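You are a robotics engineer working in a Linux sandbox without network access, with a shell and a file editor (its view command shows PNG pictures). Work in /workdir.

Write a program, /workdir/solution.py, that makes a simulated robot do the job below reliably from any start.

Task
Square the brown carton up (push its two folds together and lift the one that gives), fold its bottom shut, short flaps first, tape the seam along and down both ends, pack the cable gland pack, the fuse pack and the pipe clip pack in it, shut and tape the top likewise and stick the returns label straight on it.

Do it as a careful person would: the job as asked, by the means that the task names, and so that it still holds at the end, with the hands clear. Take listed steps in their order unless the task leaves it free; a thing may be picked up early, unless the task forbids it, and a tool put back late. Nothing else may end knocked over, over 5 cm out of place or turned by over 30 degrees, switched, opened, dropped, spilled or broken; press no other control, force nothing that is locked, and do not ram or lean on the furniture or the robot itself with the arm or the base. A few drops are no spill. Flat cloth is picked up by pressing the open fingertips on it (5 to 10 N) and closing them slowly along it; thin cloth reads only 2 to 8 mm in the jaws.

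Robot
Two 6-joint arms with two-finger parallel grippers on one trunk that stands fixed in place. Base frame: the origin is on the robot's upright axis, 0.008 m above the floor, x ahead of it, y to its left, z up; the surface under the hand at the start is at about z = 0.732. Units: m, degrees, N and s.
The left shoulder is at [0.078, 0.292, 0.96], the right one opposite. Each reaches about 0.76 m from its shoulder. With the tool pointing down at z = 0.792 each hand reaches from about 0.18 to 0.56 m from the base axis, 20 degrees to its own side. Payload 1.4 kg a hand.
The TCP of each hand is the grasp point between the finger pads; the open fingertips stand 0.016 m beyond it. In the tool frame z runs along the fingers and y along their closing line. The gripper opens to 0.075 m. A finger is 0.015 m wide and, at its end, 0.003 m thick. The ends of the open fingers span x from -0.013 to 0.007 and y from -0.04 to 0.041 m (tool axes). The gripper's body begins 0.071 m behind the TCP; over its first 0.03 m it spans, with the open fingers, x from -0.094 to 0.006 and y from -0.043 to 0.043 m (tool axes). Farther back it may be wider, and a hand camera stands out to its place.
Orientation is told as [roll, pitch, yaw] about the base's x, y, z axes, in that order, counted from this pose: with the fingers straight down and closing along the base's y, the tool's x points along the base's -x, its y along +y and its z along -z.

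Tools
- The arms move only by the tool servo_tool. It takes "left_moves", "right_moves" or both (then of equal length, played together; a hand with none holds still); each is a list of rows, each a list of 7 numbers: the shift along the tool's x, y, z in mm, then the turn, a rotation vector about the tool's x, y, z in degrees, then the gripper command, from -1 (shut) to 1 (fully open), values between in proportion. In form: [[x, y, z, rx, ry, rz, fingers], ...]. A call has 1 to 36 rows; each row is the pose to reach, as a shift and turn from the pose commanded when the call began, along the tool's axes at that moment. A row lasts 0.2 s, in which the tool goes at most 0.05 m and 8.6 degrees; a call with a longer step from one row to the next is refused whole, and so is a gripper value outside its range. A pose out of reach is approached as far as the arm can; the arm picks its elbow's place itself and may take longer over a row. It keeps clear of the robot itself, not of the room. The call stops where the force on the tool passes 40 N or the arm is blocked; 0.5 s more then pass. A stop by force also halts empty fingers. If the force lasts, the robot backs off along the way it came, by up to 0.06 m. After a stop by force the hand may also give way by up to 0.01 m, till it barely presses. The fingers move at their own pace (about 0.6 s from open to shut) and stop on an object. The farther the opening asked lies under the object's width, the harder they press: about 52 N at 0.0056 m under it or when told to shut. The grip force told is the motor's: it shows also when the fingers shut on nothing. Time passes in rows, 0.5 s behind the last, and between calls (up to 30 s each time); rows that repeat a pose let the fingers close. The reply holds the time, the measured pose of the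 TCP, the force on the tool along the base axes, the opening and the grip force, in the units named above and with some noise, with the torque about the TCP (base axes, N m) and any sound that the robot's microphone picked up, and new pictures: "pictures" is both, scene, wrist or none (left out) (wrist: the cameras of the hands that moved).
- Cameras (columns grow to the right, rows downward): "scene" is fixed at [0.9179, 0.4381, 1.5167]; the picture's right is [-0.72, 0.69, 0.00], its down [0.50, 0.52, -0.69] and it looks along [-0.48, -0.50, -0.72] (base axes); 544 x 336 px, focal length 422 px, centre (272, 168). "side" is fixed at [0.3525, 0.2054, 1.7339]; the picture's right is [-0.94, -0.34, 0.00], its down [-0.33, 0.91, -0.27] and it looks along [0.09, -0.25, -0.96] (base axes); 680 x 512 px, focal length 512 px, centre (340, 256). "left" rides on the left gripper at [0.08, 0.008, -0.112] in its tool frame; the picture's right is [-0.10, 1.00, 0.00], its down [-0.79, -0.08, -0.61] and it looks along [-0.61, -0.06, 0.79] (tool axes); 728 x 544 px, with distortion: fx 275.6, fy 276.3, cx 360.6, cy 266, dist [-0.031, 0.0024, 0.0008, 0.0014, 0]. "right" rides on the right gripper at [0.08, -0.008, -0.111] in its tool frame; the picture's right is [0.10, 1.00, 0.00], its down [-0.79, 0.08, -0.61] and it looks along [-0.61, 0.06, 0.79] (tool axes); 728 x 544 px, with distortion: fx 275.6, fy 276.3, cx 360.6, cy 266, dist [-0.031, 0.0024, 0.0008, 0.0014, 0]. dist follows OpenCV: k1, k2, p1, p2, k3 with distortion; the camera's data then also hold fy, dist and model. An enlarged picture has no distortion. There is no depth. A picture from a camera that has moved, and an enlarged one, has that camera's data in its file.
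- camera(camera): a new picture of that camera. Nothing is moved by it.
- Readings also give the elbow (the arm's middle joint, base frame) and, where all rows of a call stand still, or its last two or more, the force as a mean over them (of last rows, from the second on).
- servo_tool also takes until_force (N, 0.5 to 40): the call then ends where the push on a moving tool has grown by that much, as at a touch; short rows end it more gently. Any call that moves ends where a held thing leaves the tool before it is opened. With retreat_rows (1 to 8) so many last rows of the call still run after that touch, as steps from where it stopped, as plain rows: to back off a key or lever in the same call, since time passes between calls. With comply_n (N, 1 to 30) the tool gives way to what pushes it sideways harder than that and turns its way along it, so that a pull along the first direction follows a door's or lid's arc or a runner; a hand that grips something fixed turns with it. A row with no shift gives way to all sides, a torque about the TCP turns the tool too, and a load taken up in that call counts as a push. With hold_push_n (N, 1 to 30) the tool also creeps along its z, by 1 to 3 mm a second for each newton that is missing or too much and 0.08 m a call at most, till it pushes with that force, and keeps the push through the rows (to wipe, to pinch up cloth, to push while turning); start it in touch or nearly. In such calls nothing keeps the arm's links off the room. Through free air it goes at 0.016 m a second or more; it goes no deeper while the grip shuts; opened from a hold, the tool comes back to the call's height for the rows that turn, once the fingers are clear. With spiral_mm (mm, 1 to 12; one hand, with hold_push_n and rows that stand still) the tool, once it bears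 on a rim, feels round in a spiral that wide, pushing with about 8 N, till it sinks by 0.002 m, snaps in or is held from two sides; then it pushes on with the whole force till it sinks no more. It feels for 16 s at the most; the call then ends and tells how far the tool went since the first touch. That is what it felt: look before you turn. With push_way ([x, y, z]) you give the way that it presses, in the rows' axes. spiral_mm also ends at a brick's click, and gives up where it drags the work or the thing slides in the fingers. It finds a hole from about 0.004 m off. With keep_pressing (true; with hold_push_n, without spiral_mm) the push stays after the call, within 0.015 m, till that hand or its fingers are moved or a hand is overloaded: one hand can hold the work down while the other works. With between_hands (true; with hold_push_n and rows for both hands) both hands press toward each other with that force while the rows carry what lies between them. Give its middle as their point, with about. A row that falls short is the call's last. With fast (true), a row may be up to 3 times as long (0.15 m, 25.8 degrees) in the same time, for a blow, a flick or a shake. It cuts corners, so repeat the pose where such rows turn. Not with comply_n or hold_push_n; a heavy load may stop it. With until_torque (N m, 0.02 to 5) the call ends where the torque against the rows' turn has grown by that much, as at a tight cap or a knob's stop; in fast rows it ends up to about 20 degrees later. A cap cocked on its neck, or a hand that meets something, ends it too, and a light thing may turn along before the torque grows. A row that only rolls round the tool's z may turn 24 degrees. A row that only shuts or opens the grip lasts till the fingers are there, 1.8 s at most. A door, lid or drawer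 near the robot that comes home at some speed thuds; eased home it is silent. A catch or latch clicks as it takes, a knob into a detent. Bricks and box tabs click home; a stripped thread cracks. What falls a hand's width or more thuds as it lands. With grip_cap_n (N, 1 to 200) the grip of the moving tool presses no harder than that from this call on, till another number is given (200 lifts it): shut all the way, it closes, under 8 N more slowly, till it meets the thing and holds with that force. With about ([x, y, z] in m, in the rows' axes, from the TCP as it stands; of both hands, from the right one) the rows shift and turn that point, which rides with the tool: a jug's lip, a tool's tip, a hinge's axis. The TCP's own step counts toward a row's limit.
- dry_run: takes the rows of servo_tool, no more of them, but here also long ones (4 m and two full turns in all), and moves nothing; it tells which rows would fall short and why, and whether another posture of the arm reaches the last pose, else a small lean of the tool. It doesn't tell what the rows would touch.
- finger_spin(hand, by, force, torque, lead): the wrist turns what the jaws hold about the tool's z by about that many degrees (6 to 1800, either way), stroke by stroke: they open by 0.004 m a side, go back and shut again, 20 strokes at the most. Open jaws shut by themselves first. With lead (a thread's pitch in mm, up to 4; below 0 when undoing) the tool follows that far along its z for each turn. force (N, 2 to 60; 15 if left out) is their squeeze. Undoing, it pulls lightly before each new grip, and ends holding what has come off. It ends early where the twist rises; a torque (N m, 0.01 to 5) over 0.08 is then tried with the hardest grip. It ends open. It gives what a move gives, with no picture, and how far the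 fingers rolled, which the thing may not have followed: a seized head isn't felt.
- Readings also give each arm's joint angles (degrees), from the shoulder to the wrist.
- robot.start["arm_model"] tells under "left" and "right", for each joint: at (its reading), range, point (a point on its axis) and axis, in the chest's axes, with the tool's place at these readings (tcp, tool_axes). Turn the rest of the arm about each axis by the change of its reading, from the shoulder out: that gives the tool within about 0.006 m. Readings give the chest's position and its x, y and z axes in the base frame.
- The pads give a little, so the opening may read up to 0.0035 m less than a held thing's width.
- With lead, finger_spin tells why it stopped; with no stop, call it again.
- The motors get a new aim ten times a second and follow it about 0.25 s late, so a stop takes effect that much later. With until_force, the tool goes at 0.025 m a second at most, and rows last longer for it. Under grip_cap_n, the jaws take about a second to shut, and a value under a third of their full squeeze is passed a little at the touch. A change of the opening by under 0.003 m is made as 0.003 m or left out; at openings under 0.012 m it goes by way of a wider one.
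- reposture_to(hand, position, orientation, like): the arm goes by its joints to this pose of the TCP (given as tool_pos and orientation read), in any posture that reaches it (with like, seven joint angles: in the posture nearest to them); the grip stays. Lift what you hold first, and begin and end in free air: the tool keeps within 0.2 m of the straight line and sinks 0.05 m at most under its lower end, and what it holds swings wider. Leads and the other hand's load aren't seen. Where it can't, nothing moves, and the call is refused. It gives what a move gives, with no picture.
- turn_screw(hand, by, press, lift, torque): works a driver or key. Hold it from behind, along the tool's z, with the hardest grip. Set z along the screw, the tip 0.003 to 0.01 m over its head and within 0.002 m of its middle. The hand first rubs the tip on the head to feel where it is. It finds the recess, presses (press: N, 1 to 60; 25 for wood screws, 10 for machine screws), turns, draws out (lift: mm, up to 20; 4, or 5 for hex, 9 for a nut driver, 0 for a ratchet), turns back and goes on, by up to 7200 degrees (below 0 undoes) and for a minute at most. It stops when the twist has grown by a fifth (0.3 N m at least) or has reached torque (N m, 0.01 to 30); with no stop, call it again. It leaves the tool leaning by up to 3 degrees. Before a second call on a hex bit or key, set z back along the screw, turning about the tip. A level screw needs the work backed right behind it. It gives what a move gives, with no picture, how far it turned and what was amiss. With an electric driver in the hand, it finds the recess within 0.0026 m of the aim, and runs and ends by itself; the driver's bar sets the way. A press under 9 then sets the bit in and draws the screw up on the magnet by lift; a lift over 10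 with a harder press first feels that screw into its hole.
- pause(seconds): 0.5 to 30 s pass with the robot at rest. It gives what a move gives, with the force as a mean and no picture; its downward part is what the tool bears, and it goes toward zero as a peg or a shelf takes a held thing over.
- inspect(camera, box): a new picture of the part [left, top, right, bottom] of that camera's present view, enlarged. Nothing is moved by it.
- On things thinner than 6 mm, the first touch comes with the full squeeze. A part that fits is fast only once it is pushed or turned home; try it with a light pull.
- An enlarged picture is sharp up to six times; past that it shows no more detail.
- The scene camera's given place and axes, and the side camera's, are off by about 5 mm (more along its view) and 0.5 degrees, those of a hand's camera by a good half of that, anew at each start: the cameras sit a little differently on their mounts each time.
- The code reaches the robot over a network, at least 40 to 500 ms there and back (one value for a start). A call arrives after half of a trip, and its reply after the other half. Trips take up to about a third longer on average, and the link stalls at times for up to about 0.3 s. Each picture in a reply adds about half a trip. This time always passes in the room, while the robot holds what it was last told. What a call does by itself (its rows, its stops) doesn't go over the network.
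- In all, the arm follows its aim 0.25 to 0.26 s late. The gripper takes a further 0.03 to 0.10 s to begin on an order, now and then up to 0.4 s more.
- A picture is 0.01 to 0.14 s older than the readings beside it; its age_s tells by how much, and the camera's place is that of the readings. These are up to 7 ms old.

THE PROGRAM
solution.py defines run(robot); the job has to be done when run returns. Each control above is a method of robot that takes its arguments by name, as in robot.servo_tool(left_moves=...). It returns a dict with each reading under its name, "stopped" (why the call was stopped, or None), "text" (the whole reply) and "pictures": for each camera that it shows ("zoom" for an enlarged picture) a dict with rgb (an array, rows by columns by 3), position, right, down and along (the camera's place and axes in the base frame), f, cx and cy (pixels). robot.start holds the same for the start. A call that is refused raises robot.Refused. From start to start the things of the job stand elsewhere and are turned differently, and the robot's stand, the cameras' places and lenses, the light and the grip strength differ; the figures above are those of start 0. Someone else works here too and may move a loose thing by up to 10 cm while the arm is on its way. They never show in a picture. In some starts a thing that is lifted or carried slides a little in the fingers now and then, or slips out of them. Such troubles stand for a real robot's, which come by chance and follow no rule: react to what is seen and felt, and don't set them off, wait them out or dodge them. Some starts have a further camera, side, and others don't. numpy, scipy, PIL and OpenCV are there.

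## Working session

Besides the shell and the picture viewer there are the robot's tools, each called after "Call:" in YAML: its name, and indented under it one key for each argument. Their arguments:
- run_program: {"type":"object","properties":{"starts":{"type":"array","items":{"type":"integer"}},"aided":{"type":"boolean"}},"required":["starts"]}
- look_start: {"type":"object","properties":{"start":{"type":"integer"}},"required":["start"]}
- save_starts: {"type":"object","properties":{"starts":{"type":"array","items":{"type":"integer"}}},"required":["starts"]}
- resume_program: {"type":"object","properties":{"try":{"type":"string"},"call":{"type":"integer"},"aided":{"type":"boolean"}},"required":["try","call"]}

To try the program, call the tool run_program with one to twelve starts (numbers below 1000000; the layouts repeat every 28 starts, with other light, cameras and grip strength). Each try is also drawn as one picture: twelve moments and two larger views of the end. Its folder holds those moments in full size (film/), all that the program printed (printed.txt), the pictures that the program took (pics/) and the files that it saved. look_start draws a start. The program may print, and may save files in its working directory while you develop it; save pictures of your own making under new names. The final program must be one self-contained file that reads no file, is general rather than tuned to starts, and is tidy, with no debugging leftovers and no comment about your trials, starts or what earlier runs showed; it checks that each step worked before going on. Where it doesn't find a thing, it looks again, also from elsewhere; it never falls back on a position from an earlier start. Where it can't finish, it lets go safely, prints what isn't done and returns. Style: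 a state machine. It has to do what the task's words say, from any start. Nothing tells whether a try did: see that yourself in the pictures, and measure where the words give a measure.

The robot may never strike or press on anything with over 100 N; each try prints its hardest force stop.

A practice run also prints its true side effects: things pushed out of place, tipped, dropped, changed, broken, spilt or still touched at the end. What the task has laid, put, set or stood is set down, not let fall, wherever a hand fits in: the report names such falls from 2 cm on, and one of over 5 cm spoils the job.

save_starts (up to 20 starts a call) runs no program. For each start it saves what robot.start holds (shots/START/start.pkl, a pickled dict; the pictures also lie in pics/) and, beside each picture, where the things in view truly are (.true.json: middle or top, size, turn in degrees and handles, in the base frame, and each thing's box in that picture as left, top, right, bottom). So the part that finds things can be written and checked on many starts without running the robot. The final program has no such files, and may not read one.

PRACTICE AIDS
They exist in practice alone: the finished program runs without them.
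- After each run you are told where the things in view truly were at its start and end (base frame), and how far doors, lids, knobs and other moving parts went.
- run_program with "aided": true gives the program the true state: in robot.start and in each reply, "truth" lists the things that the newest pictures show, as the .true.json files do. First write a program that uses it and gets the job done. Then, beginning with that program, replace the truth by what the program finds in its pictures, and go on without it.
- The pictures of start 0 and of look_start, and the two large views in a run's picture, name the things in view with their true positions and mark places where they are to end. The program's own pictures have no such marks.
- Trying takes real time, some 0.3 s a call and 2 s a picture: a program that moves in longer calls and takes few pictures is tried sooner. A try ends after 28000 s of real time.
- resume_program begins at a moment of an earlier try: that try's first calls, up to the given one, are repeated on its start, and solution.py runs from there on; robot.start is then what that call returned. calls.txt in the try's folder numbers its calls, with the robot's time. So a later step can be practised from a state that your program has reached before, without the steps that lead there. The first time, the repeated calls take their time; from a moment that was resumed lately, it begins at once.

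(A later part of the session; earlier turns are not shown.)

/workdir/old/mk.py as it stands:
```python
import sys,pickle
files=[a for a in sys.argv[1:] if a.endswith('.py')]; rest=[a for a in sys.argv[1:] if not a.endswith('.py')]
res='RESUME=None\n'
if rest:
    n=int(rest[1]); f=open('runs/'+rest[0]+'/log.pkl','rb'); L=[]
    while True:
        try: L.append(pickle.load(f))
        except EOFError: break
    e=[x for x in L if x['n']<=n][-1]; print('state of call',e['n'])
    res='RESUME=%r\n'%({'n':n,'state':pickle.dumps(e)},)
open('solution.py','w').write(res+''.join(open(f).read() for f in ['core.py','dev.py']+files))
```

```bash
cd /workdir && cat job0.py step3.py
```

```text
# ---------------------------------------------------------------- the job

LENS, AXIS, GAZE = np.array([0.08, 0, -0.112]), unit([-0.61, 0, 0.79]), unit([-0.36, 0, 0.93])
REST = np.array([0, -8, 98, 76, 90, 0.0])


class Looking:
    """Finding things, and the first two states of the job."""

    def __init__(self, robot):
        self.body = Body(robot)
        self.left, self.right = self.body.arms
        self.eyes = Eyes(self.body)
        self.room, self.done, self.setbacks, self.torn = Room(), set(), Counter(), False
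        self.carton = self.work = self.home = self.park = None

    def lookouts(self, arm, point, distances, obstacles, steep=0.55, most=400):
        """Poses from which an arm's camera looks down at a point."""
        R = ATTITUDES[(ATTITUDES @ GAZE)[:, 2] < -steep]
        poses = np.concatenate([at(point, R, LENS + d * GAZE) for d in distances])
        poses = poses[ik(arm.sign, poses[:, 0])[0][:, 1] > -20]
        far = np.abs(ik(arm.sign, poses[:, 0])[0] - arm.q).mean(1)
        other = self.body.other(arm)
        return Options(arm, poses, [obstacles + [Balls(other.balls(other.q))]], arm.gap, far / most * 10, most, touch=False)

    def rest(self, arm, obstacles, swing=0):
        self.body.travel(arm, fk(arm.sign, REST + [swing, 0, 0, 0, 0, 0])[0], obstacles, 0)

    def withdraw(self, arm):
        """An arm stops pressing, draws back and goes to rest."""
        self.body.go(arm, [arm.goal, way_out(arm)], speed=0.06)
        self.rest(arm, self.obstacles())

    def survey(self):
        """Finds the flat carton and the leaflet roughly."""
        room, eyes = self.room, self.eyes
        air = [Block(pose((0.5, 0, room.z)), (2, 3, 0.24))]
        for swing in (10, -25):
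            for arm in self.body.arms[::-1]:
                self.rest(arm, air, swing)
            views = {camera: eyes.view(camera) for camera in eyes.tones}
            for view in views.values():
                view.balance()
            found = [thing.candidates(list(views.values()), room.z, thing.region) for thing in (room.flat, room.leaflet)]
            if all(some and some[0][0] > 0.2 for some in found):
                room.flat.T, room.leaflet.T = (place(some[0][1], room.z) for some in found)
                eyes.tones = {camera: view.balance(app(room.flat.T, cuboid((0.3, 0.18, 0)))) for camera, view in views.items()}
                return self.measure
        raise Setback('the carton is not to be seen')

    def measure(self):
        """Calibrates arms and cameras on the flat carton and finds everything else in the same pictures."""
        room, body, eyes = self.room, self.body, self.eyes
        middle = room.flat.T[:3, 3]
        air = [Block(pose((0.5, 0, room.z)), (2, 3, 0.19)),
               Block(room.leaflet.T @ SLANT, (0.48, 0.14, 0.36), (0, 0.04, 0.17))]
        shots = [Shot(camera, pose(), eyes.view(camera)) for camera in eyes.fixed]
        for arm in body.arms:
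            options = self.lookouts(arm, middle, (0.28, 0.34, 0.41), air, most=4000)
            poses = options.poses[options.cost < options.cost.min() + 0.9, 0]
            q, chosen = ik(arm.sign, poses)[0], [0]
            while len(chosen) < 9:
                chosen.append(cdist(q / q.std(0), q[chosen] / q.std(0)).min(1).argmax())
            while chosen:
                body.travel(arm, poses[chosen.pop(np.abs(q[chosen] - arm.q).max(1).argmin())], air, 0)
                shots.append(Shot(arm.name, arm.told, eyes.view(arm.name)))
            for swing in (15, -20):
                self.rest(arm, air, swing)
                shots.append(Shot(arm.name, arm.told, eyes.view(arm.name)))
        errors, mounts, x = calibrate(shots, room.flat.pieces, [*middle[:2], heading(room.flat.T[:, 0]), room.z])
        for arm in body.arms:
            arm.calibrate(*errors[arm.name])
        eyes.mounts = mounts
        views, room.z = [shot.view for shot in shots], x[3]

        def slots(T):
            points = np.array([[(x, y, 0.012) for x in np.linspace(-0.039, -0.031, 9)] for y in (-0.11, -0.08, 0.08, 0.11)])
            readings = [view.read('light', app(T, points)) for view in views]
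            return np.mean(np.concatenate([np.ptp(light, axis=1)[seen.all(1)] for light, seen in readings]))

        room.flat.T = max((place(x + [0, 0, turn, 0], room.z) for turn in (0, 180)), key=slots)
        room.find_edge(views)
        room.leaflet.find(views, room.z, 0.2)
        for thing in [room.gun, room.label] + room.packs:
            if not thing.find(views, room.z, 0.4):
                self.seek(thing, air)
        return self.arrange

    def seek(self, thing, obstacles):
        """Looks from ever new places: where a thing was last, then all over its part of the table."""
        arm, views = self.right if thing is self.room.gun else self.left, []
        points = [] if thing.T is None else [app(thing.T, thing.middle)] * 2
        points += [app(self.room.edge, (x, arm.sign * y, 0)) for x, y in ((0.22, 0.35), (0.15, 0.4), (0.35, 0.3), (0.25, 0.55), (0.2, 0.1))]
        for point in points:
            with suppress(Setback):
                options = self.lookouts(arm, point, (0.3, 0.38, 0.47), obstacles, 0.7)
                lenses = options.poses[:, 0, :3] @ [*LENS, 1]
                known = sum(3 * np.exp(-np.linalg.norm(lenses - view.T[:3, 3], axis=1) / 0.1) for view in views)
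                self.body.travel(arm, options.poses[(options.cost + known).argmin(), 0], obstacles, 0)
                views += self.unscreened([self.eyes.view(arm.name)], point)
                if thing.find(views[-3:], self.room.z):
                    return
        raise Setback('the %s is not to be seen' % thing.name)

    def glances(self, point, radius):
        """Views of a place from the fixed cameras and from the hands that face it and press on nothing."""
        views = self.eyes.close_ups(point, radius)
        for arm in self.body.arms:
            if unit(point - app(arm.T, LENS)) @ arm.T[:3, :3] @ AXIS > cos(55) and not arm.force.any():
                views.append(self.eyes.view(arm.name))
        return views

    def unscreened(self, views, point):
        """Hides the carton in those views in which it stands before a point."""
        for view in views:
            if self.carton and apart(view.T, self.carton.B)[0] < apart(view.T, pose(point))[0]:
                view.hidden |= view.mask(self.carton.pieces())
        return views

    def sight(self, thing):
        """Looks where a thing is now. Returns whether it is where it was before."""
        was, middle = thing.T, app(thing.T, thing.middle)
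        if not thing.find(self.unscreened(self.glances(middle, 0.13 + thing.size.max() / 2), middle), self.room.z):
            self.seek(thing, self.obstacles())
        distance, angle = apart(was, thing.T)
        return distance < 0.015 and angle < 10

    def aim_at(self, arm, thing):
        """Where a thing is for the hand that is about to take it, which its own camera tells best. None if it has been moved."""
        if thing.fallen:
            return thing.T
        share, T = thing.refine([self.eyes.view(arm.name)], thing.T[2, 3], spot_of(thing.T), 0.01)
        if share > 0.65 and np.less(apart(T, thing.T), [0.018, 10]).all():
            return T
        return thing.T if self.sight(thing) else None

    def obstacles(self, *without):
        return self.room.around(*without) + (self.carton.blocks() if self.carton else [self.room.flat.block()])

    def glimpse(self, loose=()):
        """Looks at the carton from where the cameras are. Returns whether it was made out."""
        views = self.glances(self.carton.B[:3, 3], 0.27)
        best = self.carton.find(views, loose)
        for other in [self.carton.at(B) for B in self.carton.others if best < 0.8]:
            share = other.find(views, loose)
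            if share > best + 0.05:
                best, self.carton = share, other
        if best:
            self.carton.others = []
        return best > 0

    def locate(self, loose=()):
        """Finds where the opened carton is, how square, and how its loose flaps stand."""
        for arm in [None] + [arm for arm in self.body.arms if not arm.force.any() and not arm.weight]:
            if arm:
                self.look_at(arm, self.carton.B[:3, 3], (0.3, 0.36, 0.43))
            if self.glimpse(loose):
                return self.carton.B
        raise Setback('the carton is not as it should be')

    def fetch(self, arm, thing, planner):
        """Lifts a thing as the planner says, and returns where that has it go. If it slides in the fingers it is taken anew."""
        body, load = self.body, thing.load
        for _ in range(7):
            taken, held, spot = planner()
            body.travel(arm, backed(thing.T @ taken), self.obstacles(), load.gap)
            seen = self.aim_at(arm, thing)
            if seen is None:
                continue
            T = seen @ taken
            body.travel(arm, backed(T, 0.05), self.obstacles(), load.gap)
            body.settle(arm)
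            body.go(arm, T, speed=0.06)
            if np.linalg.norm(arm.error()) < 0.012:
                if not self.ease(arm):
                    body.settle(arm, tries=1)
                if abs(body.grip(arm, 0, load.force) - load.width) < 0.005 + 0.006 * thing.fallen:
                    thing.held = held
                    body.go(thing.burden(arm, held), shifted(T, 0.018 * Z), speed=0.08)
                    if self.feel(arm, thing):
                        return spot
                    if thing.held is not None:
                        body.go(arm, shifted(arm.goal, (thing.T - arm.T @ inv(thing.held))[2, 3] * Z), speed=0.05)
            self.release(arm, thing)
            self.sight(thing)
        raise Setback('the %s cannot be taken' % thing.name)

    def put(self, arm, thing, spot):
        """Carries what an arm holds to a spot, sets it down and lets go of it."""
        body = self.body
        body.travel(arm, shifted(spot @ thing.held, 0.025 * Z), self.obstacles())
        self.check_hold(arm, thing)
        body.go(arm, shifted(spot @ thing.held, 0.012 * Z), speed=0.1)
        body.settle(arm)
        body.go(arm, shifted(spot @ thing.held, -0.001 * Z), speed=0.04)
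        self.release(arm, thing)
        thing.T = spot
        self.sight(thing)

    def bring(self, ways):
        """Takes the arms to their waypoints through free air, the left one first."""
        obstacles = self.obstacles()
        if self.left.clearance(ik(1, ways[self.left].T)[0], [Balls(self.right.balls(self.right.q))]) < 0.05:
            self.rest(self.right, obstacles, 10)
        for arm, way in ways.items():
            self.body.travel(arm, way.T, obstacles, way.gap)

    def slide(self, arms, path, points, around):
        """Fingertips press on top of a thing, at points of it, and lead it along a path."""
        body = self.body
        plans = dict(zip(arms, plan_slide(arms, path, points, around)))
        self.bring({arm: Way(shifted(plan.poses[0], 0.03 * Z), gap=0) for arm, plan in plans.items()})
        body.move(**{arm.name: [plan.poses[0], Way(plan.poses[0], -6 * Z)] for arm, plan in plans.items()}, speed=0.05)
        body.move(**{arm.name: [Way(T, 4.5 * unit(T[:3, 3] - S[:3, 3]) - 6 * Z) for S, T in zip(plan.poses, plan.poses[1:])]
                     for arm, plan in plans.items()}, speed=0.06)
        ends = {arm.name: shifted(arm.goal, arm.error()) for arm in arms}
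        body.move(**{name: [Way(T, -4 * Z), T, shifted(T, 0.04 * Z)] for name, T in ends.items()}, speed=0.1)

    def put_aside(self, pack, claimed):
        """Moves a pack to within easy reach of the left hand and off the claimed points. One that lies too far for
        that hand is first handed over by the right one, or drawn nearer."""
        room = self.room

        def carry(arm, claim):
            self.put(arm, pack, self.fetch(arm, pack, lambda: plan_aside(arm, self.left, room, pack, self.work, claim, self.obstacles(pack))))

        if not in_reach(self.left, room, pack):
            if in_reach(self.right, room, pack):
                carry(self.right, [])
                self.rest(self.right, self.obstacles())
            else:
                path = plan_draw(room, pack, self.obstacles(pack)[1:])
                self.slide([self.left], path, [[pack.size[2] * Z]], room.around())
                pack.T = path[-1]
                self.look_at(self.left, pack.T[:3, 3], (0.25, 0.33))
                self.sight(pack)
        carry(self.left, [Balls(np.insert(claimed, 3, 0.01, 1))])

    def feel(self, arm, thing):
        """Looks how a thing lies in the hand, if it is still there. Returns whether it is seen to lie much as it did."""
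        was, thing.held = thing.held, None
        arm.carry()
        if not arm.gap > 0.01 > arm.order:
            if app(arm.T, TIP)[2] > self.room.z + 0.05:
                thing.T, thing.fallen = place(spot_of(arm.T @ inv(was)), self.room.z), True
            return False
        seen = thing.find_hold(self.eyes.view(arm.name), arm.T, was)
        thing.held = was if seen is None else seen
        thing.burden(arm, thing.held)
        return seen is not None and apart(was, seen)[0] < thing.load.slack

    def prod(self, arm, plan, moved=bool):
        """A fingertip makes one stroke, unless its aim is found to have moved on the way there."""
        self.rest(self.body.other(arm), self.obstacles(), -20)
        self.body.travel(arm, plan.poses[0], self.obstacles(), 0)
        if not moved():
            self.body.go(arm, list(plan.poses[::-1]), speed=0.04)
            self.rest(arm, self.obstacles())

    def ease(self, arm):
        """An arm that has come down on something sooner than expected stops leaning on it. Returns whether it had."""
        leans = arm.push()[2] < -7 and arm.error()[2] > 0.0015
        if leans:
            self.body.go(arm, shifted(arm.goal, arm.error()[2] * Z), speed=0.06)
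        return leans

    def release(self, arm, thing):
        arm.carry()
        thing.held = None
        if not self.ease(arm):
            self.body.go(arm, arm.goal)
        self.body.grip(arm, thing.load.gap)
        self.body.clear(arm)
        back = backed(arm.goal)
        self.body.go(arm, [back, shifted(back, max(0, self.room.z + thing.size[2] + 0.02 - app(back, TIP)[2]) * Z)], speed=0.1)
        self.body.clear(arm)

    def moved(self):
        """Whether the carton is seen to have been moved since the last look."""
        was = self.carton.B
        return self.glimpse() and apart(was, self.carton.B)[0] > 0.007

    def look_at(self, arm, point, distances, steep=0.55):
        obstacles = self.obstacles()
        self.body.travel(arm, self.lookouts(arm, point, distances, obstacles, steep).best().poses[0], obstacles)

    def stand_by(self, arm, blocks):
        """An arm goes to rest as near to the work as it can without being in the way of these blocks."""
        swing = next((swing for swing in (10, 0, -10, -20, -30) if arm.clearance(REST + [swing, 0, 0, 0, 0, 0], blocks, 0) > 0.06), -40)
        self.rest(arm, self.obstacles(), swing)

    def check_hold(self, arm, thing):
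        self.feel(arm, thing)
        if thing.held is None:
            raise Setback('the %s has slipped from the hand' % thing.name)


# ---------------------------------------------------------------- the tape gun

ON_WALL, ON_TOP = 0.1255, 0.064                             # the roller's axis in the carton's frame
LEG, SEAM = (0.009, 0.025, 0.041), np.linspace(0.104, -0.101, 12)     # where it presses the tape on
RUBS = ((0, 0.002, 4.5), (0, 0.003, 5.5), (3, 0.002, 5.5), (-6, 0.002, 5.5), (9, 0, 7), (-12, 0, 7), (6, 0.005, 8))


def gun_hold(tilt, facing, back=0.0):
    return pose([-0.085 - back, -0.02, 0.02 + back / 10], aim(sin(tilt) * X - cos(tilt) * Z, y=-facing * Y))


WORKING_HOLD = gun_hold(20, 1)


def moving_holds(posture=pose()):
    ways = [(tilt, roll, facing, back) for tilt in range(-20, 61, 10) for roll in (-16, -8, 0, 8, 16)
            for facing, back in ((-1, 0), (-1, 0.04), (1, 0)) if tilt > 40 or not back]
    held = np.array([gun_hold(tilt, facing, back) for tilt, _, facing, back in ways])
    return Holds(posture @ [turned(T, T[:3, 3], X, way[1]) for T, way in zip(held, ways)], posture @ held,
                 np.array([((tilt - 15) / 40) ** 2 + (roll / 10) ** 2 + 45 * back + 1.5 * (facing + 1) for tilt, roll, facing, back in ways]))


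def gun_at(B, x, z, pitch):
    """The gun with its roller at a place in the plane of the seam and its handle leading to the left."""
    return B @ at(x * X + z * Z, aim(-Y, x=cos(45 - pitch) * X - sin(45 - pitch) * Z), ROLLER)[0]


def gun_spots(room, work, step, yaws):
    """Places beside the carton where the gun could lie, and a cost for how tight they are."""
    spots = places(np.arange(0.26, 0.62, step), np.arange(-0.68, -0.3, step), yaws, room.z)
    around = room.around(room.gun) + [Block(work, (0.3, 0.2, 0.5))]
    outline = np.vstack([disc(0.055, (0, 0.009, 0.02)), ROLLER, HANDLE])
    inset = np.array([room.inset(app(T, [(0, 0, 0), ROLLER, (-0.1, -0.02, 0)])).min() for T in spots])
    cost = (np.exp((0.03 - spacing(spots, outline, around[1:])) / 0.02) + np.exp((0.03 - inset) / 0.015)
            + np.exp((-0.55 - app(inv(room.edge), spots[:, :3, 3])[:, 1]) / 0.02))
    return spots, cost, around


def plan_park(arm, room, work):
    """A plan to lay the gun beside the carton, turned so that the arm can take it in the working hold."""
    spots, cost, around = gun_spots(room, work, 0.02, range(10, 91, 10))
    cost = rate_holds(arm, spots @ WORKING_HOLD, around, GUN.gap, cost + np.exp((20 - arm.leeway(spots @ WORKING_HOLD)) / 8))
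    best = np.argsort(cost)[:150]
    return plan_carry(arm, room.gun, moving_holds(), spots[best], around, cost[best])


def gun_balls(arm, gun, B, stations):
    """The balls of the arm with the gun at some stations of its run, and those of the arm alone."""
    poses = np.array([gun_at(B, *station) @ WORKING_HOLD for station in stations])
    balls = gun.burden(copy(arm), WORKING_HOLD).balls(ik(arm.sign, poses)[0], GUN.width)
    first, bare = 2 * len(FINGER_BALLS) + len(HAND_BALLS), balls.copy()
    bare[:, first:first + len(GUN.balls)] = bare[:, :1]
    return np.reshape([balls, bare], (2, -1, 4))


def plan_steady(arms, gun, B, around, wary):
    """A left fingertip holds the carton down while the roller presses on its left end. The nearer to the middle, the
    less the carton turns, but the robot also keeps the arms apart as they are commanded, for which `wary` adds to the
    margin. Returns the pose and the force."""
    R, off = gripping(-Z, 51)
    spots = np.array([(x, y, 0.0525) for x in (-0.09, -0.07, -0.05, -0.03) for y in (0.03, 0.045, 0.06)])
    poses, cost = at(app(B, spots), R).reshape(-1, 4, 4), np.add.outer(2 * off, 25 * spots[:, 1] - 15 * spots[:, 0]).ravel()
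    other = gun_balls(arms[1], gun, B, [(-0.133, 0.042, 5), (-ON_WALL, LEG[0], 5)])
    for force, margin in ((17, 0.018 + wary), (13, 0.014 + wary), (11, 0.004 + wary), (8, 0.004)):
        with suppress(Setback):
            options = Options(arms[0], np.stack([poses, arms[0].pressing(poses, -force * Z)], 1),
                              [around + carton_blocks(B, SHUT), []], 0, cost, 1000)
            return options.best(other + [[[0, 0, 0, 0.004]], [[0, 0, 0, margin]]]).poses[0], force
    raise Setback('there is no room to hold the carton')


def plan_cut(arm, gun, B, around, other):
    """The gun is drawn on from the end of its run, to wherever there is room."""
    ways = [(y, z, pitch) for y in (-1, -0.5, 0) for z in (0, 0.5) for pitch in (5, -10, -25)]
    poses = [[shifted(gun_at(B, -ON_WALL, LEG[0], pitch), 0.135 * B[:3, :3] @ unit([-1, y, z])) @ gun.held] for y, z, pitch in ways]
    return Options(arm, poses, [around], arm.gap, np.array([z - y / 2 for y, z, _ in ways])).best(other.balls(other.q)[None])


def plan_return(arm, gun, home, around):
    steps = places((-0.028, -0.014, 0, 0.014), (-0.014, 0, 0.014), (-18, -9, 0, 9), 0)
    spots = home @ pose(gun.middle) @ steps @ pose(-gun.middle)
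    cost = [np.dot(apart(T, pose()), [60, 0.08]) for T in steps] + np.exp((0.04 - spacing(spots, GUN.balls[:, :3], around[1:])) / 0.01)
    return plan_carry(arm, gun, moving_holds(), spots, around, cost)


def plan_roll(arm, room, work):
    """A plan to roll the fallen gun toward its plate: from its hub onto its edge, or from an edge until it tips over."""
    _, up, out = room.gun.T[2, :3]
    turn, edge, lean = (180, 22, -100) if out < -0.5 else (90, 22, -30) if up < 0 else (-90, -7, 35)
    spots, cost, around = gun_spots(room, work, 0.04, range(0, 360, 15))
    tilted = rot(rot(Z, edge) @ X, lean)
    lowest = (np.vstack([disc(0.053, (0, 0.009, z)) for z in (0.005, 0.053)] + [disc(0.012, ROLLER * [1, 1, 0])]) @ tilted[2]).min()
    best = np.argsort(cost)[:400]
    holds = moving_holds(shifted(turned(pose(), WORKING_HOLD[:3, 3], X, turn), 0.01 * Z))
    return plan_carry(arm, room.gun, holds, spots[best] @ pose(-lowest * Z, tilted), around, cost[best])
```

```bash
cd /workdir && python3 mk.py && (time ./da all) 2>&1 | tail -50
```

```text
0 ;1 ;2 ;3 ;4 ;5 ;6 ;7 ;8 st0:6.3 ;9 ;10 ;11 ;12 ;13 ;14 ;15 ;16 ;17 st0:3.0 ;18 ;19 ;20 ;21 ;22 ;23 ;24 ;25 ;26 ;27 slide1 asidep2;31 ;55 asidef2 slide1;57 ;66 ;69 st0:3.6 asidep2;71 st0:4.5 ;90 st0:5.0 st1:3.4;290 ;294 ;304 st0:3.2 ;

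real	3m19.409s
user	6m24.319s
sys	0m2.289s
```

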